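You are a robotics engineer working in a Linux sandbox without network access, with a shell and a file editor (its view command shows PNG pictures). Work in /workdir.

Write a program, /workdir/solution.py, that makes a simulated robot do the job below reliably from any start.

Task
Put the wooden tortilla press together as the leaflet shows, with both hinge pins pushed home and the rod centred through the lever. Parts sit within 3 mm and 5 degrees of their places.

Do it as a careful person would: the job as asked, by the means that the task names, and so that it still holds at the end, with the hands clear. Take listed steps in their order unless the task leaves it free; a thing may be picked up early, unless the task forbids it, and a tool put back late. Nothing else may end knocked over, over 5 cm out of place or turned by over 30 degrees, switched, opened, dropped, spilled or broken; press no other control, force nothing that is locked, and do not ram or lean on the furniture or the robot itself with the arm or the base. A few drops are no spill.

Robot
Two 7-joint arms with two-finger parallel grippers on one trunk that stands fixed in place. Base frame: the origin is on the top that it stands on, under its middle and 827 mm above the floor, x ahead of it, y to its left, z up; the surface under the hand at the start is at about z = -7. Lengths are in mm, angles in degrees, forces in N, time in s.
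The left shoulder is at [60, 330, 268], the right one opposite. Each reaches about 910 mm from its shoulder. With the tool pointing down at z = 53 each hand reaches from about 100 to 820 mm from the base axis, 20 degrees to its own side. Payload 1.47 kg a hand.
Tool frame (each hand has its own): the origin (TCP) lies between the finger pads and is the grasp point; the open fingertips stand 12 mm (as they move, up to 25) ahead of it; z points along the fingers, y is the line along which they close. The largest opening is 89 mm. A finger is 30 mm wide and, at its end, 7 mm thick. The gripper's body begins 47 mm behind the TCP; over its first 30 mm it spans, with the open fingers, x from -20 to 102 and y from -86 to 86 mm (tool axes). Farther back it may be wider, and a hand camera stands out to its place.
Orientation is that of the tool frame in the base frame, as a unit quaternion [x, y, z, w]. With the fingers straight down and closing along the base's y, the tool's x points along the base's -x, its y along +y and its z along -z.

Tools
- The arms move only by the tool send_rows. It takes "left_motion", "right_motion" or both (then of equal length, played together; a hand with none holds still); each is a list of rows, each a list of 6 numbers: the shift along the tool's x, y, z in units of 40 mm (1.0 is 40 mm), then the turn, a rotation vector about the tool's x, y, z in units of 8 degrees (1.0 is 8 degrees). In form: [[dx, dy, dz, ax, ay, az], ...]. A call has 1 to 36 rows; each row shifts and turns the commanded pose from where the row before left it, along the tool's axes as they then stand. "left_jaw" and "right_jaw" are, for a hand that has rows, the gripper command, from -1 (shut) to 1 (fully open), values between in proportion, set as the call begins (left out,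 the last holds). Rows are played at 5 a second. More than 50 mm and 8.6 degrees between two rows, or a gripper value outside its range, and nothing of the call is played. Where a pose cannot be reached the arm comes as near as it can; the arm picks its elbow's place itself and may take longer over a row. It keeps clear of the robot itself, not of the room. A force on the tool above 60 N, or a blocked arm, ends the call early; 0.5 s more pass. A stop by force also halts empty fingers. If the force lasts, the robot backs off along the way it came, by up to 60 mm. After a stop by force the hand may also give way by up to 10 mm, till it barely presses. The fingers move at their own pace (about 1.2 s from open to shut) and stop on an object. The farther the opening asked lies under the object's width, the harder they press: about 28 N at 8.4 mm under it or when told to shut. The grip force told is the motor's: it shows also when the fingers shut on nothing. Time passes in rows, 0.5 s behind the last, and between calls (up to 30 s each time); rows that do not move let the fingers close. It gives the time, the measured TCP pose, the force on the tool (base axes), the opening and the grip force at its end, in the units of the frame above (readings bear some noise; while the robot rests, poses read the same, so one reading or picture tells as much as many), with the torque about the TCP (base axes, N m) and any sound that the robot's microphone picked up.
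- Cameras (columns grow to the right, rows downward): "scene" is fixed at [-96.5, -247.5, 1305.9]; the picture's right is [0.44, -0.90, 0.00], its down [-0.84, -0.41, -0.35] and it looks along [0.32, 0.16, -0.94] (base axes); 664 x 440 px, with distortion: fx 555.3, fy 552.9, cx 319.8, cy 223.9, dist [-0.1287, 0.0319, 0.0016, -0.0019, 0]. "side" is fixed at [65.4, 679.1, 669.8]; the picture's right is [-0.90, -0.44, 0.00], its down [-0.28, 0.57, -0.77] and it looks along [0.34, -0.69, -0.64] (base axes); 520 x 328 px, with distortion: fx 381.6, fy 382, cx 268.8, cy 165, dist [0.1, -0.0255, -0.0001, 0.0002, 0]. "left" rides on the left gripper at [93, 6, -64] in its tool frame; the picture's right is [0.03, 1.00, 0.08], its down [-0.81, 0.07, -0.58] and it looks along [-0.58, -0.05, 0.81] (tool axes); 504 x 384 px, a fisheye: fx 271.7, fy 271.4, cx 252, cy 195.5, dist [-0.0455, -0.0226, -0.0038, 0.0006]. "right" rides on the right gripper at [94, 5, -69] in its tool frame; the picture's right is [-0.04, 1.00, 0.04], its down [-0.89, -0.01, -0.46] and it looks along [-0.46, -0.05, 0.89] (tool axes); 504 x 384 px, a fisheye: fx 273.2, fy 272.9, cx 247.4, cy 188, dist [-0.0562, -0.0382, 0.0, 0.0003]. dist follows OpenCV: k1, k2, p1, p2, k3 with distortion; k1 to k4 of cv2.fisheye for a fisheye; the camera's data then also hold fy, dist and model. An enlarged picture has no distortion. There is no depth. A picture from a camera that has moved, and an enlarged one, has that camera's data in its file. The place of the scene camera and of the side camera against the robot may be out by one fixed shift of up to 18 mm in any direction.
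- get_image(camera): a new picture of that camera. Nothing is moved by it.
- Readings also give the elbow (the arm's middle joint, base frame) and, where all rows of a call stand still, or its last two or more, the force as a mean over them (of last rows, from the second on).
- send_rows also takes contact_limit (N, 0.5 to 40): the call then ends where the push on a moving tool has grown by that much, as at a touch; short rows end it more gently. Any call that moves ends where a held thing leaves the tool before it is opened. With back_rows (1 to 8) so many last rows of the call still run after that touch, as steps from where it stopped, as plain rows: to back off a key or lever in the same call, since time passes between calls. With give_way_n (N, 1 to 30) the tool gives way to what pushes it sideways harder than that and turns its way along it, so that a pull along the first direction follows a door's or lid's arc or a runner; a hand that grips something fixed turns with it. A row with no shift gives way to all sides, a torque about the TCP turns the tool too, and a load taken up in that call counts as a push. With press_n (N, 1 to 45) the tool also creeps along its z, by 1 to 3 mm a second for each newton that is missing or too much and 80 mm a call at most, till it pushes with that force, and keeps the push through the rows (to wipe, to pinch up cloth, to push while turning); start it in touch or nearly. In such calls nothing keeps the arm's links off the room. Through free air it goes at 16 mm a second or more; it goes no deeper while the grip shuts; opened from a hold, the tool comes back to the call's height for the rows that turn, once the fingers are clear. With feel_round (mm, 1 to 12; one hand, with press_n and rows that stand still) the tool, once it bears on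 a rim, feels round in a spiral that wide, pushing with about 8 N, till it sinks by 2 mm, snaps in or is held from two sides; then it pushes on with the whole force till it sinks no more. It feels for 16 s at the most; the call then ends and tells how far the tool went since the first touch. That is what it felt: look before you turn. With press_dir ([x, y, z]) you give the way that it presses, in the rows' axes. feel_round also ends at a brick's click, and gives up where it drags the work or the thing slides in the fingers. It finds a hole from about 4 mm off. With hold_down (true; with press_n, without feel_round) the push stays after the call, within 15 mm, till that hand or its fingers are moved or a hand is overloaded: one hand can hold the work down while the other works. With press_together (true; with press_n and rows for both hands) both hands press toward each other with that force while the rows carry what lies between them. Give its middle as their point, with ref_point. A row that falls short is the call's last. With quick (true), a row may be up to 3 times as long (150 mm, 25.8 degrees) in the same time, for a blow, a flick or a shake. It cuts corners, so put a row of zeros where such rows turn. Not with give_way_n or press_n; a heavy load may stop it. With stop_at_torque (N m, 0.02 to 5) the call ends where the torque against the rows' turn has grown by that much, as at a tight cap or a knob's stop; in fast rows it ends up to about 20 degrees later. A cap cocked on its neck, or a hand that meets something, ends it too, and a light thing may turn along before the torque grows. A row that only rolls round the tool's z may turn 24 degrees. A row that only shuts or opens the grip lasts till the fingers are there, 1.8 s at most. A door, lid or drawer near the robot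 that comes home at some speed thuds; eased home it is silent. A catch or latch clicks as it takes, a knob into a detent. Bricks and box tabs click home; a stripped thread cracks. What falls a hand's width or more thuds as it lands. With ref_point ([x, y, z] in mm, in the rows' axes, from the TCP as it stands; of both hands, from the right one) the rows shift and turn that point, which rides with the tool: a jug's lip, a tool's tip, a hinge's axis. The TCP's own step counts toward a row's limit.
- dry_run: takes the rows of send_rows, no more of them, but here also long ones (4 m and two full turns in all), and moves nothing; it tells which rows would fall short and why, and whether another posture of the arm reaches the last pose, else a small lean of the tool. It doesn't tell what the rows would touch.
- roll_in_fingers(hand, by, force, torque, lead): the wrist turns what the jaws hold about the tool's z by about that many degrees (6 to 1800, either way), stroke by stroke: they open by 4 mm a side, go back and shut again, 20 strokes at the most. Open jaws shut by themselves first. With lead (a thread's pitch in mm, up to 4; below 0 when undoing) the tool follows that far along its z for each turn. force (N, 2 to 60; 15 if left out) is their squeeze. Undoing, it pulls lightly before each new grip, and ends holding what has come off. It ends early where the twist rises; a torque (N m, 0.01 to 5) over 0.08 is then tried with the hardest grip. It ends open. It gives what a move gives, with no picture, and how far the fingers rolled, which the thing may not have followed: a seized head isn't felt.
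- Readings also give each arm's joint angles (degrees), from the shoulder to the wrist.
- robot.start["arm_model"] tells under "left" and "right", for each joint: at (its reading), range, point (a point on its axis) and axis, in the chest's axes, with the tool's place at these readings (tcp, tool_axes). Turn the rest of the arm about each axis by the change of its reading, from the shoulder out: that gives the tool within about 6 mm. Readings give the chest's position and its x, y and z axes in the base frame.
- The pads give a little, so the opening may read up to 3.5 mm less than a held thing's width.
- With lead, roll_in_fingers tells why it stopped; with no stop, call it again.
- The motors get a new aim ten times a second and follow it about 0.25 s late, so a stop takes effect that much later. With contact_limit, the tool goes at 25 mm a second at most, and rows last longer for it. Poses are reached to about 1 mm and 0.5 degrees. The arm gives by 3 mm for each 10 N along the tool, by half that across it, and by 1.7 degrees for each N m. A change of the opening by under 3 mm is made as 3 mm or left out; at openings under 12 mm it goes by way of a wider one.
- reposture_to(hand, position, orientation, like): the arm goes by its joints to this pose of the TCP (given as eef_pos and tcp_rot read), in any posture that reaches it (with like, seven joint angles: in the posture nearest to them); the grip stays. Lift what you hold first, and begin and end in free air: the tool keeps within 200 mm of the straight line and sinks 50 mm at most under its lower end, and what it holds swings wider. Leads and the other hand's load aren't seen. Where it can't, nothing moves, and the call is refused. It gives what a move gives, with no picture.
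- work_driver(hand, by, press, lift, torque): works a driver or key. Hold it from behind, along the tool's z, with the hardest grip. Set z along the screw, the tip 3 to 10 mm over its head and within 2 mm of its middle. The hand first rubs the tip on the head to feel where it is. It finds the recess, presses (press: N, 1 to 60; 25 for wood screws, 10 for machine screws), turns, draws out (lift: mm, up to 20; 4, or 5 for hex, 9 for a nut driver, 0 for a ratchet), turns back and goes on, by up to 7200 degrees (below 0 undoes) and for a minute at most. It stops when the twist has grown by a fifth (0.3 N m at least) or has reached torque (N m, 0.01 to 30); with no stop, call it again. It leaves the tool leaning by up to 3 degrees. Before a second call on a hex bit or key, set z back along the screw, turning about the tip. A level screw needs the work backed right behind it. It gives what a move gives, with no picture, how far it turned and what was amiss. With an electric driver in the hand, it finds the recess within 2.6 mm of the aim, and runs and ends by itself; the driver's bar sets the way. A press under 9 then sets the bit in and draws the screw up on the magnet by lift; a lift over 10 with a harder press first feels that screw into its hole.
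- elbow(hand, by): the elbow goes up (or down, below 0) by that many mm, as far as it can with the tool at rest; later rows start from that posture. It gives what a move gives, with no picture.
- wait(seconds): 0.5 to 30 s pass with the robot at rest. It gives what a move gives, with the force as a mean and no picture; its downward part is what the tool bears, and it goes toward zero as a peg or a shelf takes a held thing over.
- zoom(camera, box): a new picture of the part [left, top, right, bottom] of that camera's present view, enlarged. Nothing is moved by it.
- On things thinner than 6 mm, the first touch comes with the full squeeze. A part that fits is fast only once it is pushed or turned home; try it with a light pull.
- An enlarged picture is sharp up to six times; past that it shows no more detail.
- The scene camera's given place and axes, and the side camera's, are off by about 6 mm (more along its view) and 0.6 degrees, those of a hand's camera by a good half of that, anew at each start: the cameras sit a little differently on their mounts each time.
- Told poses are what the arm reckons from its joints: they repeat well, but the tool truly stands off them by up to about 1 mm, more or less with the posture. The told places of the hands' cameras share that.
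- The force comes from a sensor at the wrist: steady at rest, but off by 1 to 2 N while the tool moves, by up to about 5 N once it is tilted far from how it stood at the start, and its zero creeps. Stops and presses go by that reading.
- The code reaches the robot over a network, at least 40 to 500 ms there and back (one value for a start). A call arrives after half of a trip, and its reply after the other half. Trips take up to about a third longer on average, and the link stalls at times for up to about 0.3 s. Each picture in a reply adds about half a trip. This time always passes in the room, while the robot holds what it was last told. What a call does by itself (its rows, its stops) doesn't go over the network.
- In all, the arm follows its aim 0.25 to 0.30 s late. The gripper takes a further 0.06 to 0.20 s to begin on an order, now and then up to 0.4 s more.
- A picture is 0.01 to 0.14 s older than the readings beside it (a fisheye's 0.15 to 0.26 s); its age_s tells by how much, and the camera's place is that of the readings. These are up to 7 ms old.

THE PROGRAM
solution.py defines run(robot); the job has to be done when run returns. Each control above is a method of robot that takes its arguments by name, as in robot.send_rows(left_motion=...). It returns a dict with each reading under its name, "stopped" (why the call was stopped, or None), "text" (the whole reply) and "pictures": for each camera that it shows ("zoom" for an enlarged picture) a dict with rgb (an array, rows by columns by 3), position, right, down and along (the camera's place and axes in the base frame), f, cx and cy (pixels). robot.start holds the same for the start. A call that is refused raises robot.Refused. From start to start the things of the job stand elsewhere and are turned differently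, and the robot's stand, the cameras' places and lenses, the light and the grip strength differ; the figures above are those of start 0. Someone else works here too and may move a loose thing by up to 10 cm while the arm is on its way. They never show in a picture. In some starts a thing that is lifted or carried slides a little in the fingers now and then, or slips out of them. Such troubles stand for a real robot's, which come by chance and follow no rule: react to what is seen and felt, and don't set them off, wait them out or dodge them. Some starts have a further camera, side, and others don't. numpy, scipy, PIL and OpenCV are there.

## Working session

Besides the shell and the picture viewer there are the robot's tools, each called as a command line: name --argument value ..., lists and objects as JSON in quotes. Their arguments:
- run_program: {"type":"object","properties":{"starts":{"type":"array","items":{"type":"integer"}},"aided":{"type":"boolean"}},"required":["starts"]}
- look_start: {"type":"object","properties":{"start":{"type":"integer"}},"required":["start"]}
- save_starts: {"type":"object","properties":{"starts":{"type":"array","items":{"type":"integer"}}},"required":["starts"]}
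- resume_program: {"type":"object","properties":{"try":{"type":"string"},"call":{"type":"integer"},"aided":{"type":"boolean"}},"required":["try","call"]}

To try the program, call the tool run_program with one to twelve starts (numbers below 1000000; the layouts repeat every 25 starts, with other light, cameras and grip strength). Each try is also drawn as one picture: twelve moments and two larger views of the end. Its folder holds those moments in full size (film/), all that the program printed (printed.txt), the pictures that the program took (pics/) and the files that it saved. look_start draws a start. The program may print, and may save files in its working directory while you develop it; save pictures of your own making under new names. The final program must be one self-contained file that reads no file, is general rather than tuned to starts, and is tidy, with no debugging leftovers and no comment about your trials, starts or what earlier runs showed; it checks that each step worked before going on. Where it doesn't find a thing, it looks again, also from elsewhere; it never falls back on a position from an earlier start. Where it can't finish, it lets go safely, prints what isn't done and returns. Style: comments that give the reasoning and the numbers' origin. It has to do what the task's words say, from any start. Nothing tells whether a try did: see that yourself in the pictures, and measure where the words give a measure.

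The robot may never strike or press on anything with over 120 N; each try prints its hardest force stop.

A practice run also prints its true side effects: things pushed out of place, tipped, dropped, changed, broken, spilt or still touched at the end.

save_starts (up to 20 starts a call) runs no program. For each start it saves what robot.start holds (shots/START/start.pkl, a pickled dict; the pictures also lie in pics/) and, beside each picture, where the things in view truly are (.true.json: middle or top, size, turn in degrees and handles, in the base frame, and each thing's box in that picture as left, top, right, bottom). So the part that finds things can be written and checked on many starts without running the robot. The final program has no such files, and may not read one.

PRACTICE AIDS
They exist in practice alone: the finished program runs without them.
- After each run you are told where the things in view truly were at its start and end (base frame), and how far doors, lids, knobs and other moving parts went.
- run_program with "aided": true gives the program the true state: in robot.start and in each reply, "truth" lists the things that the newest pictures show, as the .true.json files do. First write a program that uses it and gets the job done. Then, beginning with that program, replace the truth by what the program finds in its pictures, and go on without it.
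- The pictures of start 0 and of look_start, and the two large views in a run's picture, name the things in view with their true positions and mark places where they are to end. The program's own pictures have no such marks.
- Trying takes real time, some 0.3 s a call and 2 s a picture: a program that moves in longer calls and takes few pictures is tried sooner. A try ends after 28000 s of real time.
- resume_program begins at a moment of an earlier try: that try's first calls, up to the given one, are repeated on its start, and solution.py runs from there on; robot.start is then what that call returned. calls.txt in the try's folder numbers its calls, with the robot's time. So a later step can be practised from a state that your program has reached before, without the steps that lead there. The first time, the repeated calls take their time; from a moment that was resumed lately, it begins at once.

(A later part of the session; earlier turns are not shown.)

```bash
cd /workdir && cat src/f_hand.py && cat ev.sh seg.sh dev/hooks.py
```

```text
# ---------------------------------------------------------------------------
# One hand: its moves and its camera
# ---------------------------------------------------------------------------

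class Trouble(Exception):
    """A step did not go as planned."""


class Lost(Trouble):
    """Something is not where it was thought to be."""


class Hand:
    OPEN = 89.0

    def __init__(self, robot, name):
        start = robot.start
        self.robot, self.name = robot, name
        self.arm = Arm(start["arm_model"][name], pose(np.array(start["chest axes"]).T, start["chest position"]))
        self.shoulder = self.arm.points[0]
        self.read(start)
        self.aim = self.T
        self.lens = start["pictures"][name]
        self.mount = inv(self.T) @ camera_pose(self.lens)
        self.told_mounts = [self.mount]
        self.calibrated, self.cast = False, 0.0
        self.load, self.load_width = None, 0.0  # the part in the fingers, posed in the tool frame
        self.refused = []  # postures that the robot would not take
        # With the arm turned out and back, its shoulder's motor is out of the other hand's way.
        self.side = np.sign(self.shoulder[1])
        self.siding = shift(*self.shoulder[:2]) @ turn(Z, 130 * self.side) @ shift(450, 0, 290) @ turn(Z, 180) @ DOWN
        self.parked = self.arm.solve([self.siding])[0][0][0]
        x, y, z = self.mount[:3, 3]
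        # Gripper body, cable box, wrist, camera and its bracket, each with about 4 mm to spare.
        self.body = np.array([box((-24, 35), 55, (-80, -45)), box((-37, 42), 55, (-160, -75)),
                              box((-59, -30), 22, (-122, -76)), box(48, 48, (-310, -150)),
                              box((x - 26, x + 25), (y - 26, y + 26), (z - 42, z + 9)),
                              box((30, x), (y - 22, y + 22), (-150, z - 20))])

    def read(self, reply):
        self.T = pose(Rotation.from_quat(reply[self.name + "_tcp_rot"]).as_matrix(), reply[self.name + "_eef_pos"])
        self.q = np.array(reply[self.name + "_joint angles"])
        self.width = reply[self.name + "_width"]
        self.force = np.array(reply[self.name + "_ft_force"])
        self.stopped = reply.get("stopped")
        self.reply = reply  # dev

    def solids(self, T, width, load=None):
        solids = placed(T, np.r_[finger_boxes(width), self.body])
        return np.r_[solids, placed(T @ load.T, load.shape.boxes)] if load else solids

    def forearm(self, q):
        """Cubes that cover the wrist's knuckle and the forearm."""
        _, joints, _ = self.arm.forward(q)
        middles = np.linspace(joints[0, 5], joints[0, 3], 5)
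        return placed(pose(), box(45, 45, 45) + middles[:, None])

    def bulk(self, postures):
        """The room that the arm takes in some postures: balls (middle and radius) round its links
        with their motor housings, sized by where the robot stops itself, and the gripper's solids."""
        tools, joints, axes = self.arm.forward(postures)
        balls = []
        for T, at, axis in zip(tools, joints, axes):
            links = [(at[j] - half * axis[j], at[j] + half * axis[j], 63) for j, half in ((1, 55), (3, 55), (5, 35))]
            links += [((at[1] + at[3]) / 2, at[3], 95), (at[3], at[5], 78),
                      (*carry(T, [(0, 0, -320), (0, 0, -180)]), 62), (*carry(T, [(0, 0, -140), (0, 0, -90)]), 72)]
            balls += [np.c_[np.linspace(start, end, 5), [radius] * 5] for start, end, radius in links]
        return np.vstack(balls), np.concatenate([self.solids(T, 30) for T in tools])

    def obey(self, reply, may_stop=False):
        """Take in a call's reply, and raise what was not meant to happen."""
        self.read(reply)
        if self.stopped:
            self.aim = self.T
        if self.load and self.width < self.load_width - 4:
            self.load = None
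            raise Lost("a part slipped out of the fingers")
        if self.stopped and not may_stop:
            raise Lost(self.stopped)

    def swing(self, q, T):
        """Go by the joints to posture q, which has the tool at T."""
        note("  swing", self.name, T[:3, 3].round(), q.round(), "from", self.q.round(), self.reply["time_s"])  # dev
        try:
            reply = self.robot.reposture_to(hand=self.name, position=T[:3, 3].tolist(), like=q.tolist(),
                                            orientation=Rotation.from_matrix(T[:3, :3]).as_quat().tolist())
        except self.robot.Refused as refusal:
            self.refused.append(q)
            raise Trouble(str(refusal)) from None
        self.aim = T
        self.obey(reply)

    def send(self, rows, width=None, **options):
        jaw = {} if width is None else {self.name + "_jaw": float(np.clip(2 * width / self.OPEN - 1, -1, 1))}
        self.obey(self.robot.send_rows(**{self.name + "_motion": np.asarray(rows).tolist()}, **jaw, **options),
                  may_stop=bool(options))

    def glide(self, goal, speed=120.0, **options):
        """Move in a straight line at `speed` mm/s. A row lasts 0.2 s, its units are 40 mm and
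        8 degrees, and it adds to the pose last commanded, not to the one reached."""
        start, whole = self.aim, offset(self.aim, goal)
        count = int(np.clip(np.ceil(max(np.linalg.norm(whole[:3]) / (0.2 * speed),
                                        np.linalg.norm(whole[3:]) / 5)), 1, 36))
        poses = [nudge(whole * k / count) for k in range(count + 1)]
        self.aim = goal
        self.send([offset(a, b) / [40, 40, 40, 8, 8, 8] for a, b in zip(poses, poses[1:])], **options)
        if self.stopped:
            gone = offset(start, self.T)[:3] @ whole[:3] / max(whole[:3] @ whole[:3], 1e-6)
            self.aim = start @ nudge(whole * np.r_[[gone] * 3, [np.clip(gone, 0, 1)] * 3])
        note("  glide", self.name[0], whole.round(1), "err", offset(goal, self.T).round(2), "F", self.force, "w", self.width, self.stopped and self.stopped[26:70], self.reply["time_s"])  # dev

    def lower(self, goal, width=None):
        """Go down gently, since something may have been moved into the way."""
        self.glide(goal, 25, width=width, contact_limit=6)
        if gap(self.T, goal)[0] > 3:
            raise Lost("the hand met something")

    def drive(self, goal, most):
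        """Push on to a pose with at most about `most` N; gives by how much it fell short. The arm
        yields by a millimetre to every 1.5 N, sideways too, which would cant a pin in its bore.
        So the aim is led by what the readings lack, and taken back at the end."""
        way, idle = unit(goal[:3, 3] - self.aim[:3, 3]), self.force
        for _ in range(30):
            lack = goal[:3, 3] - self.T[:3, 3]
            short, spare = lack @ way, most - (idle - self.force) @ way
            if short < 0.5 or spare < 0:
                break
            aside = lack - short * way
            aside *= max(0, 1 - 0.6 / max(np.linalg.norm(aside), 0.1))  # poses scatter by that much anyway
            self.glide(pose(at=min(short, 8, 1.5 + spare / 2.5) * way + aside) @ self.aim, 14)
        self.glide(pose(at=-short * way) @ goal, 25)
        return short

    def press(self, way, force, rows, **options):
        """Let the robot press along a direction of the base frame."""
        self.send(np.zeros((rows, 6)), press_n=force, press_dir=(way @ self.T[:3, :3]).tolist(), **options)
        note("  press", self.name[0], force, options, offset(self.aim, self.T).round(1), "F", self.force, self.stopped and self.stopped[26:90], self.reply["time_s"])  # dev
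        self.aim = self.T

    def jaws(self, width):
        if abs(width - self.width) > 1:
            self.send(np.zeros((1, 6)), width)
        note("  jaws", round(width, 1), self.width, self.reply[self.name + "_grip_force"], self.force, self.reply["time_s"])  # dev

    def rest(self):
        self.obey(self.robot.wait(seconds=0.5))

    def window(self, T, point, radius):
        """The box of the fisheye picture that shows a ball round a point, with the tool at T,
        and the share of it that is within the frame."""
        p = carry(inv(T @ self.mount), point)
        if p[2] < 30:
            return None, 0.0
        half = min(radius / p[2], 0.6)
        lens = self.lens
        K = np.array([[lens["f"], 0, lens["cx"]], [0, lens["fy"], lens["cy"]], [0, 0, 1]])
        corners = p[:2] / p[2] + half * np.array([[[-1.0, -1], [1, -1], [-1, 1], [1, 1]]])
        u, v = np.sort(cv2.fisheye.distortPoints(corners, K, np.array(lens["dist"], float))[0], axis=0).T
        wanted = np.array([[u[1], v[1]], [u[2], v[2]]])
        within = np.clip(wanted, 0, lens["rgb"].shape[1::-1])
        return within.ravel().tolist(), np.diff(within, axis=0).prod() / max(np.diff(wanted, axis=0).prod(), 1)

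    def zoom(self, point, radius):
        frame, share = self.window(self.T, point, radius)
        if share < 0.3:
            return None
        picture = self.robot.zoom(camera=self.name, box=frame)["pictures"]["zoom"]
        self.told_mounts.append(inv(self.T) @ camera_pose(picture))
        return picture

    def in_sight(self, T):
        """What hides things from the camera with the tool at T."""
        return [gripper_in_sight(T, self.width)] + ([self.load.at(T @ self.load.T)] if self.load else [])

    def views(self, point, radius):
        """A list with an enlarged view of a ball round a point; empty if that is out of sight."""
        picture = self.zoom(point, radius)
        if picture is None:
            return []
        # The camera's pose is told with more digits than the tool's, so it gives the tool's.
        told = np.mean(self.told_mounts, 0)
        tool = camera_pose(picture) @ inv(pose(Rotation.from_matrix(told[:3, :3]).as_matrix(), told[:3, 3]))
        return [View(picture, tool @ self.mount, self.in_sight(tool), self.cast)]

    def calibrate(self):
        """The camera's told place is up to 9 mm out; the open fingers show where it really
        is, and their grey pads show its colour cast."""
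        pictures = [self.zoom(carry(self.T, (0, side * 47, 0)), 33) for side in (-1, 1)]
        views = [View(p, self.mount) for p in pictures if p]
        outline = open_finger_outline(88.7)
        T = fit(outline, pose(), views, freedom(pose(), self.mount, (2.5, 2.5, 5), 0.3), tolerance=0.25).T
        T, score, *_ = fit(outline, T, views, freedom(pose(), self.mount, (0.5, 0.5, 1), 1), tolerance=0.2,
                           search=False)
        note("calibrate", self.name, round(score, 2), offset(self.mount, inv(T) @ self.mount))  # dev
        if score > 0.6:
            self.mount, self.calibrated = inv(T) @ self.mount, True
            pads = carry(T, list(itertools.product((-8, 0, 8), (-44.3, 44.3), (-15, -5, 5))))
            self.cast = np.median(np.vstack([v.sample(v.pixels(pads))[v.shows(pads)] for v in views]), 0) * (0, 1, 1)
#!/bin/bash
# events only
for r in "$@"; do echo "== $r"; grep -E "MOVE|TROUBLE|SEEN|Error|DONE|SURVEY" $r/log.txt | sed 's/  */ /g; s/\[ /[/g; s/-0\. /0 /g; s/0\. /0 /g; s/\.[0-9]* *\([] ]\)/&/g' | cut -c1-${W:-120}; done
#!/bin/bash
awk -v a=$2 -v b=$3 '$1+0>=a && $1+0<=b' $1/log.txt | grep -v ${S:-swing} | sed 's/  */ /g; s/\[ /[/g; s/-0\. /0 /g; s/0\. /0 /g' | cut -c1-170


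# ---- dev hooks ----
import os, pickle, time, traceback
np.set_printoptions(suppress=True, linewidth=200, precision=2)
_t0 = time.time(); _n = [0]
def note(*a):
    with open('log.txt', 'a') as f: print(f'{time.time()-_t0:4.0f}', *a, file=f)
def show(tag, views, things, others):
    ims = []
    for v in views:
        im = (255*(v.rgb/255.)**0.7).astype('u1')
        for t in things:
            L = carry(t.T, t.shape.outline(carry(inv(t.T), v.T[:3, 3]))[:, :3]); L = L[v.shows(L, others + [o for o in things if o is not t])]
            u = np.round(v.pixels(L)).astype(int); im[u[:, 1], u[:, 0]] = (0, 255, 0)
        ims.append(cv2.resize(im, (504, 504)))
    _n[0] += 1
    pickle.dump(dict(tag=tag,views=[dict(rgb=cv2.imencode('.png',v.rgb)[1],T=v.T,f=v.f,cast=v.cast,c=v.centre,near=[(t.kind,t.shape.boxes,t.T) for t in v.near]) for v in views[-4:]],things=[(t.kind,t.T) for t in things],others=[(t.kind,t.T) for t in others],scale=_job[0].bench.scale),open(f'f{_n[0]:03d}.pkl','wb'))
    if ims: cv2.imwrite(f'f{_n[0]:03d}_{tag}.jpg', np.hstack(ims[-4:])[..., ::-1], [cv2.IMWRITE_JPEG_QUALITY, 90]); note('   pic', _n[0])
_run = run; _job = []; _init = Job.__init__
def _init2(self, robot): _job.append(self); _init(self, robot)
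Job.__init__ = _init2
def run(robot):
    try: _run(robot)
    except BaseException:
        note(traceback.format_exc()); raise SystemExit('crash, see log')
def keep_survey(job, overviews):
    _n[0] += 1; b = job.bench; views = sum(overviews, [])
    pickle.dump(dict(tag='survey',sizes=[len(o) for o in overviews],table=b.table,views=[dict(rgb=cv2.imencode('.png',v.rgb)[1],T=v.T,f=v.f,cast=v.cast,c=v.centre,near=[(t.kind,t.shape.boxes,t.T) for t in v.near]) for v in views],things=[(t.kind,t.T) for t in b.press],others=[(t.kind,t.T) for t in b.fixed+b.loose],scale=b.scale),open(f'f{_n[0]:03d}.pkl','wb')); note('   survey pic', _n[0])
    if _n[0] == 1:
        pickle.dump({k: v for k, v in job.robot.start.items()}, open('start.pkl', 'wb'))
```

run_program --starts '[0,10,3,4]' --aided true

```text
start 0: the program ran to its end; ended at 1322 s after 821 calls; force stops 0; side effects: none; picture: runs/026_start0/film.png
truly, at the start (base frame, mm): press base middle [342.0, 4.0, 18.0], turned -93.0 degrees; short hinge post middle [293.0, -333.0, 27.0], turned -133.0 degrees; tall lever post middle [190.0, -150.0, 49.0], turned -149.0 degrees; hinge pin middle [373.0, 351.0, 10.0], turned -23.0 degrees; short hinge post middle [511.0, -56.0, 27.0], turned 40.0 degrees; tall lever post middle [433.0, -362.0, 49.0], turned 95.0 degrees; hinge pin middle [425.0, -227.0, 10.0], turned -131.0 degrees; pressing plate middle [290.0, 215.0, 26.0], turned 83.0 degrees; press lever middle [340.0, -137.0, 14.0], turned 88.0 degrees; lever rod middle [211.0, -267.0, 17.0], turned 87.0 degrees; tortilla press board middle [352.0, 3.0, 6.0], turned -93.0 degrees; tortilla press leaflet middle [689.0, -62.0, 126.0], turned -98.0 degrees
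truly, at the end (base frame, mm): press base middle [345.0, -5.0, 18.0], turned -93.0 degrees; short hinge post middle [450.0, -77.0, 39.0], turned 87.0 degrees; tall lever post middle [233.0, -22.0, 61.0], turned 87.0 degrees; hinge pin middle [458.0, 54.0, 46.0], turned 87.0 degrees; short hinge post middle [458.0, 57.0, 39.0], turned 87.0 degrees; tall lever post middle [236.0, 23.0, 61.0], turned 87.0 degrees; hinge pin middle [451.0, -75.0, 46.0], turned -93.0 degrees; pressing plate middle [366.0, -5.0, 56.0], turned -93.0 degrees; press lever middle [344.0, -6.0, 89.0], turned -93.0 degrees; lever rod middle [234.0, 2.0, 89.0], turned 87.0 degrees; tortilla press board middle [353.0, -4.0, 6.0], turned -93.0 degrees

start 10: the program ran to its end; ended at 1230 s after 758 calls; force stops 0; side effects: none; picture: runs/026_start10/film.png
truly, at the start (base frame, mm): press base middle [340.0, 3.0, 23.0], turned -96.0 degrees; short hinge post middle [353.0, -299.0, 32.0], turned 140.0 degrees; tall lever post middle [201.0, -200.0, 54.0], turned -137.0 degrees; hinge pin middle [461.0, 334.0, 15.0], turned -149.0 degrees; short hinge post middle [501.0, -380.0, 32.0], turned -112.0 degrees; tall lever post middle [435.0, -338.0, 54.0], turned -35.0 degrees; hinge pin middle [509.0, -153.0, 15.0], turned -93.0 degrees; pressing plate middle [301.0, 225.0, 31.0], turned -6.0 degrees; press lever middle [352.0, -149.0, 19.0], turned 90.0 degrees; lever rod middle [233.0, -299.0, 22.0], turned 92.0 degrees; tortilla press board middle [349.0, -16.0, 11.0], turned -88.0 degrees; tortilla press leaflet middle [713.0, 22.0, 131.0], turned -85.0 degrees
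truly, at the end (base frame, mm): press base middle [343.0, 5.0, 23.0], turned -96.0 degrees; short hinge post middle [445.0, -72.0, 44.0], turned -96.0 degrees; tall lever post middle [230.0, -6.0, 66.0], turned -96.0 degrees; hinge pin middle [458.0, 59.0, 51.0], turned 84.0 degrees; short hinge post middle [458.0, 61.0, 44.0], turned 85.0 degrees; tall lever post middle [235.0, 38.0, 66.0], turned 84.0 degrees; hinge pin middle [445.0, -70.0, 51.0], turned -96.0 degrees; pressing plate middle [362.0, 3.0, 61.0], turned -96.0 degrees; press lever middle [342.0, 5.0, 95.0], turned -96.0 degrees; lever rod middle [233.0, 16.0, 94.0], turned 85.0 degrees; tortilla press board middle [350.0, -15.0, 11.0], turned -88.0 degrees

start 3: the program ran to its end; ended at 1674 s after 1055 calls; force stops 0; side effects: none; picture: runs/026_start3/film.png
truly, at the start (base frame, mm): press base middle [369.0, 65.0, 20.0], turned -82.0 degrees; short hinge post middle [289.0, -325.0, 28.0], turned -163.0 degrees; tall lever post middle [350.0, -277.0, 50.0], turned -170.0 degrees; hinge pin middle [434.0, 351.0, 12.0], turned -90.0 degrees; short hinge post middle [522.0, -304.0, 28.0], turned 20.0 degrees; tall lever post middle [602.0, -270.0, 12.0], turned -140.0 degrees; hinge pin middle [466.0, -229.0, 12.0], turned 138.0 degrees; pressing plate middle [235.0, 284.0, 27.0], turned 95.0 degrees; press lever middle [395.0, -95.0, 16.0], turned 105.0 degrees; lever rod middle [244.0, -250.0, 18.0], turned -84.0 degrees; tortilla press leaflet middle [691.0, -37.0, 128.0], turned -86.0 degrees; tortilla press board middle [341.0, 35.0, 7.0], turned -84.0 degrees
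truly, at the end (base frame, mm): press base middle [370.0, 65.0, 20.0], turned -82.0 degrees; short hinge post middle [485.0, 14.0, 40.0], turned 98.0 degrees; tall lever post middle [258.0, 73.0, 62.0], turned -82.0 degrees; hinge pin middle [467.0, 143.0, 47.0], turned 99.0 degrees; short hinge post middle [467.0, 146.0, 40.0], turned 98.0 degrees; tall lever post middle [265.0, 29.0, 62.0], turned 98.0 degrees; hinge pin middle [485.0, 17.0, 47.0], turned -82.0 degrees; pressing plate middle [389.0, 69.0, 57.0], turned -82.0 degrees; press lever middle [369.0, 66.0, 90.0], turned -83.0 degrees; lever rod middle [262.0, 51.0, 89.0], turned -83.0 degrees; tortilla press board middle [341.0, 35.0, 7.0], turned -84.0 degrees
truly, parts that move: nutcracker lever turns from 0 (shut) to 100 (open) degrees: 100 at the start, 100 to 100 on the way, 100 at the end

start 4: the program ran to its end; ended at 1018 s after 638 calls; force stops 0; side effects: none; picture: runs/026_start4/film.png
truly, at the start (base frame, mm): press base middle [364.0, 5.0, 22.0], turned -95.0 degrees; short hinge post middle [449.0, -196.0, 30.0], turned -54.0 degrees; tall lever post middle [545.0, 23.0, 42.0], turned -114.0 degrees; hinge pin middle [611.0, 249.0, 5.0], turned -63.0 degrees; short hinge post middle [293.0, -211.0, 30.0], turned -88.0 degrees; tall lever post middle [141.0, -131.0, 8.0], turned 148.0 degrees; hinge pin middle [423.0, -366.0, 12.0], turned -56.0 degrees; pressing plate middle [349.0, 267.0, 29.0], turned 68.0 degrees; press lever middle [502.0, -293.0, 18.0], turned -7.0 degrees; lever rod middle [230.0, -247.0, 21.0], turned 85.0 degrees; tortilla press board middle [374.0, 4.0, 10.0], turned -95.0 degrees; tortilla press leaflet middle [682.0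, -135.0, 131.0], turned -96.0 degrees
truly, at the end (base frame, mm): press base middle [365.0, 6.0, 22.0], turned -95.0 degrees; short hinge post middle [473.0, 60.0, 42.0], turned 85.0 degrees; tall lever post middle [545.0, 23.0, 42.0], turned -114.0 degrees; hinge pin middle [462.0, -64.0, 48.0], turned -94.0 degrees; short hinge post middle [462.0, -66.0, 42.0], turned -94.0 degrees; tall lever post middle [141.0, -131.0, 8.0], turned 148.0 degrees; hinge pin middle [457.0, -308.0, 39.0], turned -76.0 degrees; pressing plate middle [383.0, 5.0, 58.0], turned -95.0 degrees; press lever middle [522.0, -295.0, 9.0], turned -137.0 degrees; lever rod middle [231.0, -246.0, 21.0], turned 85.0 degrees; tortilla press leaflet middle [682.0, -135.0, 131.0], turned -96.0 degrees; tortilla press board middle [374.0, 4.0, 10.0], turned -95.0 degrees
Giving up: a pin is nowhere to be seen
Not done: hinge pins pushed home; tall posts in the close-set mortises; lever between the tall posts; rod centred through the lever
```

```bash
cd /workdir && W=150 ./ev.sh runs/026_start0 runs/026_start10
```

```text
== runs/026_start0
 198 SURVEY 2 missing []
 226 MOVE short post right 0.59 [510.36 -56.67 53.24] -> [454.79 64.77 39.33] True lean 0 0 [0 0 26.] [0 -1. -0.] 39.736000000000004
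 308 SEEN short post [0.12 0.53 0.12]
 311 MOVE short post left 2.61 [289.73 -330.69 53.03] -> [448.5 -69.34 38.6 ] True lean 15 15 [0 3.69 25.52] [0 0.97 -0.26] 39.736000000000004
 432 SEEN short post [0.05 0.67 0.47]
 437 MOVE plate right 2.37 [309.11 212.23 54.63] -> [363.86 2.43 55.42] True lean 0 0 [0 -20.27 29.15] [1. 0 -0.] 43.692
 544 SEEN plate [-0.22 0.77 0.21]
 556 MOVE pin left 3.17 [405.84 335.36 32.92] -> [454.69 61.24 45.6 ] True lean 9 15 [-38.25 0 18.56] [-0.97 0 -0.26] 33.802
 770 SEEN pin [31.71 3.72 5.61]
 775 MOVE pin left 0.59 [458.38 142.36 55.56] -> [455.61 61.58 46.43] True lean 5 0 [-47.74 0 17.33] [-1. 0 -0.] 0
 904 SEEN pin [29.25 4.18 1.43]
 908 MOVE pin left 0.56 [459.02 134.04 58.89] -> [456.74 57.06 45.74] True lean 0 0 [-47.74 0 17.33] [-1. 0 -0.] 0
1026 SEEN pin [28.53 4.33 1.67]
1029 MOVE pin left 0.64 [459.42 128.52 58.76] -> [457.15 52.23 45.86] True lean 0 0 [-47.74 0 17.33] [-1. 0 -0.] 0
1165 SEEN pin [-0.07 0.55 1.21]
1182 MOVE pin right 6.37 [414.46 -248.16 39.03] -> [449.78 -84.25 46.26] True lean 26 15 [-25.16 -5.9 25.5 ] [-0.97 -0.07 0.25] 25.802
1233 TROUBLE Trouble('the pin lies otherwise than thought')
1239 MOVE pin right 4.92 [414.45 -256.77 39.04] -> [449.36 -85.4 45.7 ] True lean 26 15 [-25.16 -5.9 25.5 ] [-0.97 -0.07 0.25] 33.802
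1406 SEEN pin [22.65 2.33 1.49]
1410 MOVE pin right 0.55 [444.78 -146.69 61.27] -> [450.7 -76.59 46. ] True lean 0 0 [-47.74 0 17.33] [-1. 0 -0.] 0
1530 SEEN pin [0.74 0.07 0.05]
1537 MOVE tall post right 1.22 [431.96 -362.18 96.8 ] -> [235.86 23.47 59.89] True lean 0 0 [0 0 47.79] [0 1. -0.] 35.78
1559 TROUBLE Trouble('the tall post lies otherwise than thought')
1562 MOVE tall post right 0.65 [432.42 -370.12 96.64] -> [236.18 23.29 60.26] True lean 0 0 [0 0 47.79] [0 1. -0.] 35.78
1656 SEEN tall post [0.23 0.3 0.28]
1661 MOVE tall post left 2.18 [189.3 -150.45 74.43] -> [233.9 -21.85 60.49] True lean 0 0 [0 0 25.35] [-1. 0 -0.] 49.626
1706 TROUBLE Trouble('the tall post lies otherwise than thought')
1709 MOVE tall post left 1.64 [190.69 -157.15 74.19] -> [233.4 -21.92 60.54] True lean 0 0 [0 0 25.35] [-1. 0 -0.] 49.626
1809 SEEN tall post [0.08 0.49 0.23]
1814 MOVE lever left 1.64 [340.06 -138.32 31.51] -> [343.18 -5.06 89.39] True lean 0 0 [0 0 17.4] [0 1. -0.] 30.747
1845 TROUBLE Trouble('the lever lies otherwise than thought')
1848 MOVE lever left 1.32 [342.79 -144.86 31.09] -> [343.62 -4.7 89.12] True lean 0 0 [0 0 17.4] [0 1. -0.] 38.747
1954 SEEN lever [-0.17 0.72 0.59]
1963 MOVE rod left 3.32 [209.81 -272.4 35.62] -> [232.7 -44.96 88.93] True lean 0 0 [5. 0 17.95] [1. 0 -0.] 23.912
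1993 TROUBLE Trouble('the rod lies otherwise than thought')
1998 MOVE rod left 3.07 [211.72 -270.19 35. ] -> [237.04 46.65 89.17] True lean 0 15 [-5. 0 17.95] [1. 0 -0.] 23.912
2096 TROUBLE Trouble('the rod does not go in')
2100 MOVE rod left 1.21 [211.92 -270.96 34.92] -> [211.37 -275.06 17.21] False lean 0 0 [-4.1 0.34 17.72] [1. -0.01 0 ] 0
2138 SEEN rod None
2142 MOVE rod left 3.22 [211.16 -271.83 34.88] -> [236.09 48.18 87.51] True lean 0 30 [-5. 0 17.95] [1. 0 -0.] 23.912
2230 SEEN rod [48.53 3.23 3.11]
2234 MOVE rod right 1.11 [237.75 112.04 100.72] -> [234.53 1.15 89.06] True lean 2 0 [-61.78 0 17.33] [-1. 0 -0.] 0
2284 SEEN rod [0.54 0.31 0.21]
2305 SEEN finally short post [0.19 0.78 0.12]
2306 SEEN finally short post [0.05 0.75 0.44]
2306 SEEN finally plate [-0.52 0.29 0.11]
2306 SEEN finally pin [0.79 0.89 1.76]
2307 SEEN finally pin [-0.06 0.81 0.15]
2307 SEEN finally tall post [0.27 0.38 0.46]
2307 SEEN finally tall post [0.17 0.23 0.25]
2307 SEEN finally lever [0.5 2.41 0.22]
2308 SEEN finally rod [0.14 0.58 0.07]
2308 DONE []
== runs/026_start10
 196 SURVEY 2 missing []
 225 MOVE short post right 0.73 [499.25 -380.26 57.94] -> [454.91 58.86 43.6 ] True lean 0 0 [0 0 26.04] [0 1. -0.] 39.7792
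 323 SEEN short post [0 0.91 0.4 ]
 326 MOVE short post right 1.74 [354.36 -296.31 57.95] -> [442.35 -75.23 42.96] True lean 15 15 [0 3.69 25.56] [0 0.97 -0.26] 39.7792
 423 SEEN short post [0.11 0.84 0.13]
 428 MOVE plate right 1.09 [298.8 204.37 59.78] -> [360.97 1.25 58.9 ] True lean 0 0 [0 -20.31 29.15] [-1. 0 -0.] 43.7424
 544 SEEN plate [0.33 0.83 0.76]
 555 MOVE pin right 2.6 [505.52 -189.5 37.18] -> [441.1 -73.65 49.95] True lean 9 21 [-38.28 0 18.55] [0.97 0 0.26] 33.8344
 767 SEEN pin [1.76 1.14 1.63]
 772 MOVE pin right 0.8 [436.64 -119.28 67.3 ] -> [442.34 -70.1 50.96] True lean 0 0 [-47.8 0 17.33] [1. 0 -0.] 0
 894 SEEN pin [0.3 2.03 2.55]
 898 MOVE pin right 0.9 [437.7 -116.03 68.67] -> [443.02 -68.99 51.4 ] True lean 2 0 [-47.8 0 17.33] [1. 0 -0.] 0
1015 SEEN pin [0.16 0.2 1.8 ]
1022 MOVE pin left 4.53 [443.54 324. 37.26] -> [457.58 77.94 50.62] True lean 9 15 [-21.15 0 19.8 ] [-0.97 0 -0.26] 33.8344
1249 SEEN pin [16.25 1.41 0.27]
1253 MOVE pin left 0.5 [463.55 123.78 67.4 ] -> [457.67 60.01 51.43] True lean 0 0 [-47.8 0 17.33] [-1. 0 -0.] 0
1368 SEEN pin [0.54 0.54 0.53]
1374 MOVE tall post left 1.0 [199.82 -200.17 101.69] -> [230.35 -6.82 65.73] True lean 0 0 [0 0 47.88] [0 -1. -0.] 35.816
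1466 SEEN tall post [0.63 0.73 0.27]
1471 MOVE tall post right 1.95 [434.33 -337.54 79.22] -> [233.94 38.21 65.48] True lean 0 0 [0 0 25.42] [1. 0 -0.] 49.6872
1576 SEEN tall post [0.81 0.83 0.34]
1582 MOVE lever right 1.48 [351.21 -149.64 36.62] -> [339.45 3.44 93.21] True lean 0 0 [0 0 17.38] [0 -1. -0.] 38.788399999999996
1675 SEEN lever [2.14 0.22 0.2 ]
1678 MOVE lever right 0.62 [341. 4.31 111.67] -> [341.17 4.32 92.14] True lean 0 0 [0 -0.01 17.38] [0 -1. -0.] 38.788399999999996
1759 SEEN lever [2.21 1.16 0.29]
1763 MOVE lever right 0.62 [340.32 5.1 111.74] -> [341.03 4.2 92.16] True lean 0 0 [0 0 17.38] [0 -1. -0.] 38.788399999999996
1858 SEEN lever [0.59 0.64 0.31]
1867 MOVE rod left 4.29 [230.79 -295.78 40 ] -> [228. -30.87 93.06] True lean 0 15 [5. 0 17.95] [-1. 0 -0.] 23.9264
1912 TROUBLE Trouble('the rod lies otherwise than thought')
1917 MOVE rod left 2.7 [233.82 -302.63 39.99] -> [227.64 -30.31 94.19] True lean 0 0 [-5. 0 17.95] [-1. 0 -0.] 23.9264
2040 SEEN rod [48.88 4.57 1.65]
2043 MOVE rod left 0.26 [222.2 -94.71 105.69] -> [232.16 16.04 94.61] True lean 2 0 [-61.87 0 17.33] [-1. 0 -0.] 0
2085 SEEN rod [0.73 0.77 0.18]
2111 SEEN finally short post [0.7 0.35 1.88]
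2111 SEEN finally short post [0.14 0.84 0.24]
2112 SEEN finally plate [-0.08 0.86 0.73]
2112 SEEN finally pin [1.43 0.35 0.28]
2112 SEEN finally pin [0.12 0.52 0.63]
2112 SEEN finally tall post [0.73 0.2 0.13]
2113 SEEN finally tall post [0.79 0.42 0.28]
2113 SEEN finally lever [0.45 1.36 0.71]
2113 SEEN finally rod [0.44 0.85 0.55]
2113 DONE []
```

```bash
cd /workdir && W=150 ./ev.sh runs/026_start3 runs/026_start4
```

```text
== runs/026_start3
 196 SURVEY 2 missing []
 226 MOVE short post right 0.68 [521.44 -303.15 53.49] -> [466.28 146.2 39.35] True lean 0 0 [0 0 25.7] [0 1. -0.] 39.4312
 379 SEEN short post [0 0.54 0.43]
 383 MOVE short post left 2.93 [288.09 -323.6 53.36] -> [482.73 13.1 39.47] True lean 0 0 [0 0 25.31] [1. 0 -0.] 49.194199999999995
 488 SEEN short post [0.05 0.74 0.15]
 494 MOVE plate right 2.6 [254.63 287.93 56.01] -> [388.83 68.55 57.23] True lean 0 0 [0 -20.01 29.15] [1. 0 -0.] 43.3364
 566 TROUBLE Trouble('the plate has turned in the fingers')
 577 MOVE plate right 1.31 [254.6 278.77 58.76] -> [300 280 26.76] False lean 21 21 [-7.75 -20.78 31.99] [0.93 -0.01 0.36] 0
 631 SEEN plate None
 634 MOVE plate right 2.05 [318.21 281.51 56.6 ] -> [388.57 68.31 54.76] True lean 0 0 [0 -20.01 29.15] [1. 0 -0.] 43.3364
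 685 TROUBLE Lost('a part slipped out of the fingers')
 824 SURVEY 2 missing []
 824 MOVE plate right 2.64 [321.14 283.79 55.8 ] -> [388.3 68.99 55.26] True lean 0 0 [0 -20.01 29.15] [1. 0 -0.] 43.3364
 984 SEEN plate [1.48 0.84 0.44]
 994 MOVE pin left 3.02 [432.94 322.2 33.4 ] -> [466.54 141.32 45.09] True lean 6 0 [-32.03 0 18.54] [-1. 0 -0.] 33.5734
1217 SEEN pin [1.32 0.46 0.16]
1223 MOVE pin right 5.0 [439.91 -211.81 38.79] -> [484.08 15.51 47.2 ] True lean 15 0 [-32.03 -5.22 22.99] [-1. 0 -0.] 33.5734
1373 TROUBLE Lost('a part slipped out of the fingers')
1494 SURVEY 2 missing []
1499 MOVE pin right 3.21 [491.02 -63.33 61.24] -> [484.64 17.23 45.49] True lean 6 0 [-32.03 0 18.54] [-1. 0 -0.] 33.5734
1556 TROUBLE Trouble('the pin lies otherwise than thought')
1561 MOVE pin right 2.39 [494.66 -66.83 53.37] -> [483.75 16.23 46.66] True lean 3 0 [-32.03 0 18.54] [-1. 0 -0.] 33.5734
1785 SEEN pin [0.94 1.39 0.61]
1792 MOVE tall post right 1.66 [348.68 -272.42 95.96] -> [257.51 73.14 59.43] True lean 15 15 [0 3.7 46.72] [0 -0.97 0.26] 35.525999999999996
1895 SEEN tall post [0.47 0.36 0.3 ]
1898 MOVE tall post right 5.55 [625.82 -298.92 26.71] -> [263.96 28.23 60.78] True lean 30 60 [0 15.46 40.06] [0 -0.5 0.87] 35.525999999999996
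2032 SEEN tall post [1.92 0.64 0.91]
2037 MOVE tall post right 1.38 [262.7 27.89 86.43] -> [263.27 27.63 59.72] True lean 0 0 [0 0 24.79] [-1. 0 -0.] 49.194199999999995
2137 SEEN tall post [1.2 1.2 0.38]
2143 MOVE lever right 1.07 [396.07 -93.36 33.39] -> [366.25 66.23 88.9 ] True lean 0 0 [0 0 17.55] [0 -1. -0.] 38.454899999999995
2240 SEEN lever [1.33 2.67 0.72]
2243 MOVE lever right 0.74 [367.92 64.88 106.62] -> [365.49 64.47 87.74] True lean 1 0 [0 0.02 17.55] [0 -1. -0.] 38.454899999999995
2328 SEEN lever [1.65 0.69 0.64]
2331 MOVE lever right 0.73 [365.75 65.09 106.63] -> [365.72 64.46 87.43] True lean 1 0 [0 0.02 17.55] [0 -1. -0.] 38.454899999999995
2412 SEEN lever [1.04 0.96 0.71]
2422 MOVE rod right 3.97 [249.06 -243.45 34.08] -> [252.94 95.48 87.68] True lean 30 0 [-5. 6.97 16.07] [-1. 0 -0.] 23.8104
2474 TROUBLE Trouble('the rod has turned in the fingers')
2480 MOVE rod right 1.39 [255.41 -236.49 41.96] -> [243.54 -249.47 17.9 ] False lean 32 32 [-11.73 13.13 24.05] [-0.97 -0.12 -0.21] 0
2512 SEEN rod None
2519 MOVE rod right 4.14 [248.7 -251.95 33.14] -> [266.9 5.12 88.65] True lean 30 15 [5. 6.97 16.07] [-1. 0 -0.] 15.8104
2608 SEEN rod [47.09 2.68 0.11]
2611 MOVE rod right 0.51 [274.53 -55.6 104.92] -> [260.85 51.8 90.17] True lean 0 0 [61.19 0 17.33] [-1. 0 -0.] 0
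2644 SEEN rod [1.99 1.23 0.37]
2647 MOVE rod right 0.17 [252.46 113.57 106.46] -> [260.09 50.96 87.98] True lean 0 0 [-61.19 0 17.33] [-1. 0 -0.] 0
2670 SEEN rod [0.6 3.88 0.01]
2673 MOVE rod right 0.29 [269.06 -9.32 106.6 ] -> [261. 51.94 85.38] True lean 0 0 [61.19 0 17.33] [-1. 0 -0.] 0
2695 SEEN rod [0.95 2.53 0.38]
2698 MOVE rod right 0.2 [253.1 112.75 105.92] -> [260.67 51.04 86.22] True lean 0 0 [-61.19 0 17.33] [-1. 0 -0.] 0
2727 SEEN rod [0.23 1.68 0.23]
2749 SEEN finally short post [0.24 1.09 0.59]
2749 SEEN finally short post [0.22 0.87 0.28]
2750 SEEN finally plate [0.93 0.82 0.46]
2750 SEEN finally pin [1.04 0.54 0.51]
2750 SEEN finally pin [-0.66 0.18 0.74]
2751 SEEN finally tall post [0.61 0.57 0.5 ]
2751 SEEN finally tall post [1.04 1.29 0.76]
2751 SEEN finally lever [0.89 0.55 0.71]
2751 SEEN finally rod [0.34 1.45 0.17]
2751 DONE []
== runs/026_start4
 198 SURVEY 2 missing []
 227 MOVE short post right 0.62 [448.88 -196.2 55.81] -> [472.26 59.36 42.25] True lean 0 0 [0 0 24.78] [0 -1. -0.] 38.4928
 328 SEEN short post [-0.3 0.2 0.46]
 331 MOVE short post left 1.9 [292.25 -211.72 55.86] -> [461.26 -67.24 41.86] True lean 0 0 [0 0 24.78] [0 -1. -0.] 38.4928
 472 SEEN short post [0.31 0.32 0.16]
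 478 MOVE plate left 2.3 [366.54 262.75 61.57] -> [384.34 1.88 57.94] True lean 15 15 [3.68 -19.21 32.24] [0.97 0 -0.26] 42.241600000000005
 587 SEEN plate [-0.57 1.1 0.49]
 599 MOVE pin left 3.12 [620.96 223.97 30.28] -> [472.19 56.09 48.62] True lean 11 0 [-31.42 0 18.87] [-1. 0 -0.] 32.869600000000005
 639 TROUBLE Trouble('the pin lies otherwise than thought')
 649 MOVE pin left 3.02 [624.3 224.07 29.14] -> [473.71 56.05 48.33] True lean 11 0 [-31.42 0 18.87] [-1. 0 -0.] 32.869600000000005
 725 TROUBLE Lost('a part slipped out of the fingers')
 858 SURVEY 2 missing []
 864 MOVE pin right 3.25 [413.05 135.4 38.21] -> [461.4 -64.36 49.16] True lean 9 21 [-37.44 0 19. ] [0.97 0 0.26] 32.869600000000005
1101 SEEN pin [0.4 1.41 1.53]
1117 MOVE pin right 7.9 [415.38 -358.84 34.8 ] -> [420 0 64.76] False lean 7 6 [13.06 0 22.84] [1. 0 -0.] 23.4976
1167 TROUBLE Lost('a part slipped out of the fingers')
1289 SURVEY 2 missing ['pin']
1432 SURVEY 4 missing ['pin']
1432 TROUBLE Lost('a pin is nowhere to be seen')
1568 SURVEY 2 missing ['pin']
1721 SURVEY 4 missing ['pin']
1721 TROUBLE Lost('a pin is nowhere to be seen')
1721 DONE ['hinge pins pushed home', 'tall posts in the close-set mortises', 'lever between the tall posts', 'rod centred through the lever']
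```

View /workdir/runs/026_start0/film.png

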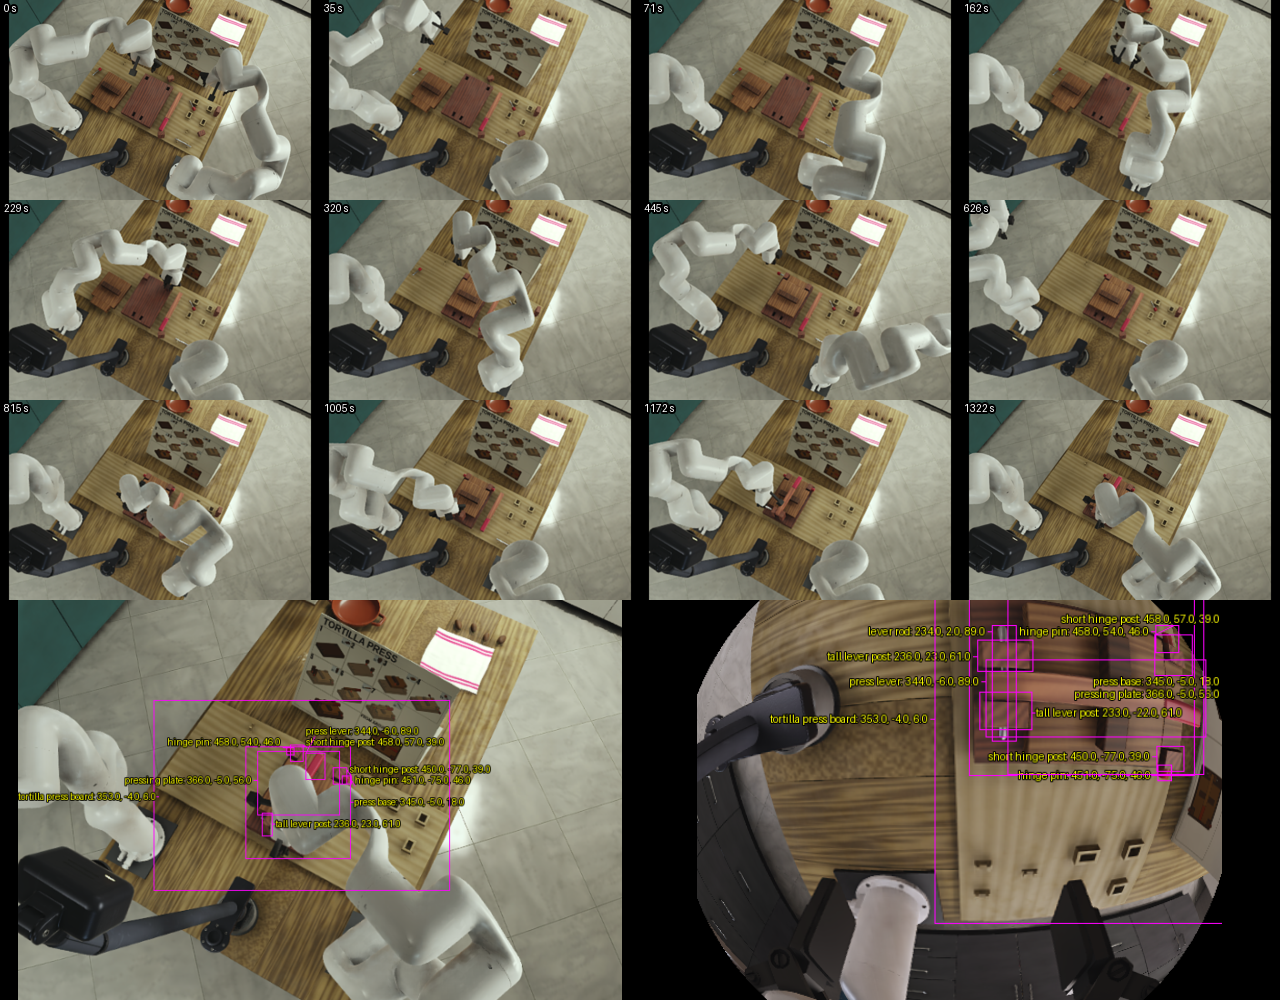

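```bash
cd /workdir && ls runs/026_start4 | grep -v "^f[0-9]" ; ls runs/026_start4/f*.pkl | tail -5; ./seg.sh runs/026_start4 1117 1300
```

```text
calls.txt
film
film.png
log.txt
pics
printed.txt
solution.py
start.pkl
runs/026_start4/f046.pkl
runs/026_start4/f047.pkl
runs/026_start4/f048.pkl
runs/026_start4/f049.pkl
runs/026_start4/f050.pkl
1117 MOVE pin right 7.9 [415.38 -358.84 34.8 ] -> [420 0 64.76] False lean 7 6 [13.06 0 22.84] [1. 0 -0.] 23.4976
1117 jaws 89.0 88.7 0.0 [0.2 -0.5 0 ] 620.7
1138 refit pin 2 0.82 0.96 [0.96 -1.02 -0.01 -0.27 -0.02 -2.22]
1138 pic 45
1147 glide r [-13.9 0 112.6 0 0 0 ] err [0 0.69 0.78 0.12 -0.04 -0.2 ] F [0.1 -0.7 -0.1] w 23.2 None 647.9
1150 refit pin 3 0.8 0.87 [0 -0.01 0.05 0.03 -0.06 0.27]
1150 pic 46
1152 glide r [-0.9 0 6.9 0 0.1 -0.3] err [0.34 0.53 0.29 0.08 -0.1 0.06] F [0.3 -0.6 0.4] w 23.2 None 650.8
1154 glide r [-1.9 0 15. 0 0 0 ] err [0.32 0.39 0.22 0.08 -0.1 0.06] F [-0.3 -0.4 1.9] w 23.2 None 652.3
1158 jaws 0 7.2 27.9 [0.3 -0.8 0.4] 653.9
1163 glide r [16.6 0 -134.2 0 0 0 ] err [0.3 0.03 0.4 0.08 -0.1 0.06] F [0.3 -0.6 -0.1] w 7.2 None 655.8
1167 TROUBLE Lost('a part slipped out of the fingers')
1172 jaws 89.0 88.7 0.0 [0.3 -0.6 0.1] 662.1
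1220 jaws 89.0 88.7 0.1 [-1.2 0.9 -0.7] 697.3
1261 survey pic 47
1266 press 0.64 [1.62 -0.41 0.83 0 0 0.42]
1266 reconcile (np.float64(0.8), np.float64(1.0), array([364.02, 6.82, 21.75])) (np.float64(0.76), np.float64(1.0), array([364.08, 4.94, 22.89]))
1271 cand board 1 0.75 0.69 [373.04 4.33 7.72]
1271 cand board 0 0.38 0.28 [366.21 -74.75 8.05]
1274 cand leaflet 1 1.01 0.76 [585.42 -125.6 1.85]
1274 cand leaflet 0 0.61 0.2 [581.05 -171.41 1.51]
1277 cand lever 1 0.79 0.47 [521.31 -297.23 9.32]
1285 rod [254.19 59.23 90.85] 0.23 0.06 [0.37]
1285 rod [245.71 -48.84 92.03] 0.28 0.03 [0.3]
1285 rod [229.94 -246.23 21.45] 0.7 0.41 [-0.5]
1285 rod [229.46 -248.98 19.65] 0.62 0.26 [-0.5]
1285 rod [513.98 -220.58 3.03] 0.81 0.65 [-0.12]
1285 rod [234.79 236.31 2.83] 0.26 0.2 [0.28]
1285 rod [511.38 -233.96 7.8 ] 0.81 0.59 [-0.12]
1285 rod [512.03 -239.95 2.72] 0.73 0.52 [-0.11]
1285 rod [242.87 251.15 3.25] 0.58 0.46 [-0.]
1285 rod [513.44 -212.81 7.19] 0.85 0.73 [-0.1]
1285 rod [509.15 -255.85 8.8 ] 0.75 0.53 [-0.09]
1285 rod [502.43 -261.97 3.74] 0.99 0.99 [-0.]
1285 rod [232.86 213.37 2.88] 0.27 0.23 [0.29]
1285 rod [498.75 -303.94 3.05] 0.99 0.99 [-0.]
1285 cand rod 1 0.7 0.41 [229.94 -246.23 21.45]
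1289 cand tall post 2 0.82 0.75 [544.56 23.51 42.12]
1289 cand tall post 1 0.61 0.53 [140.29 -130.75 8.5 ]
1289 cand tall post 0 0.5 0.35 [429.86 -60.2 101.29]
1289 SURVEY 2 missing ['pin']
1289 jaws 89.0 88.7 0.0 [-1. 0.7 -0.9] 726.4
```

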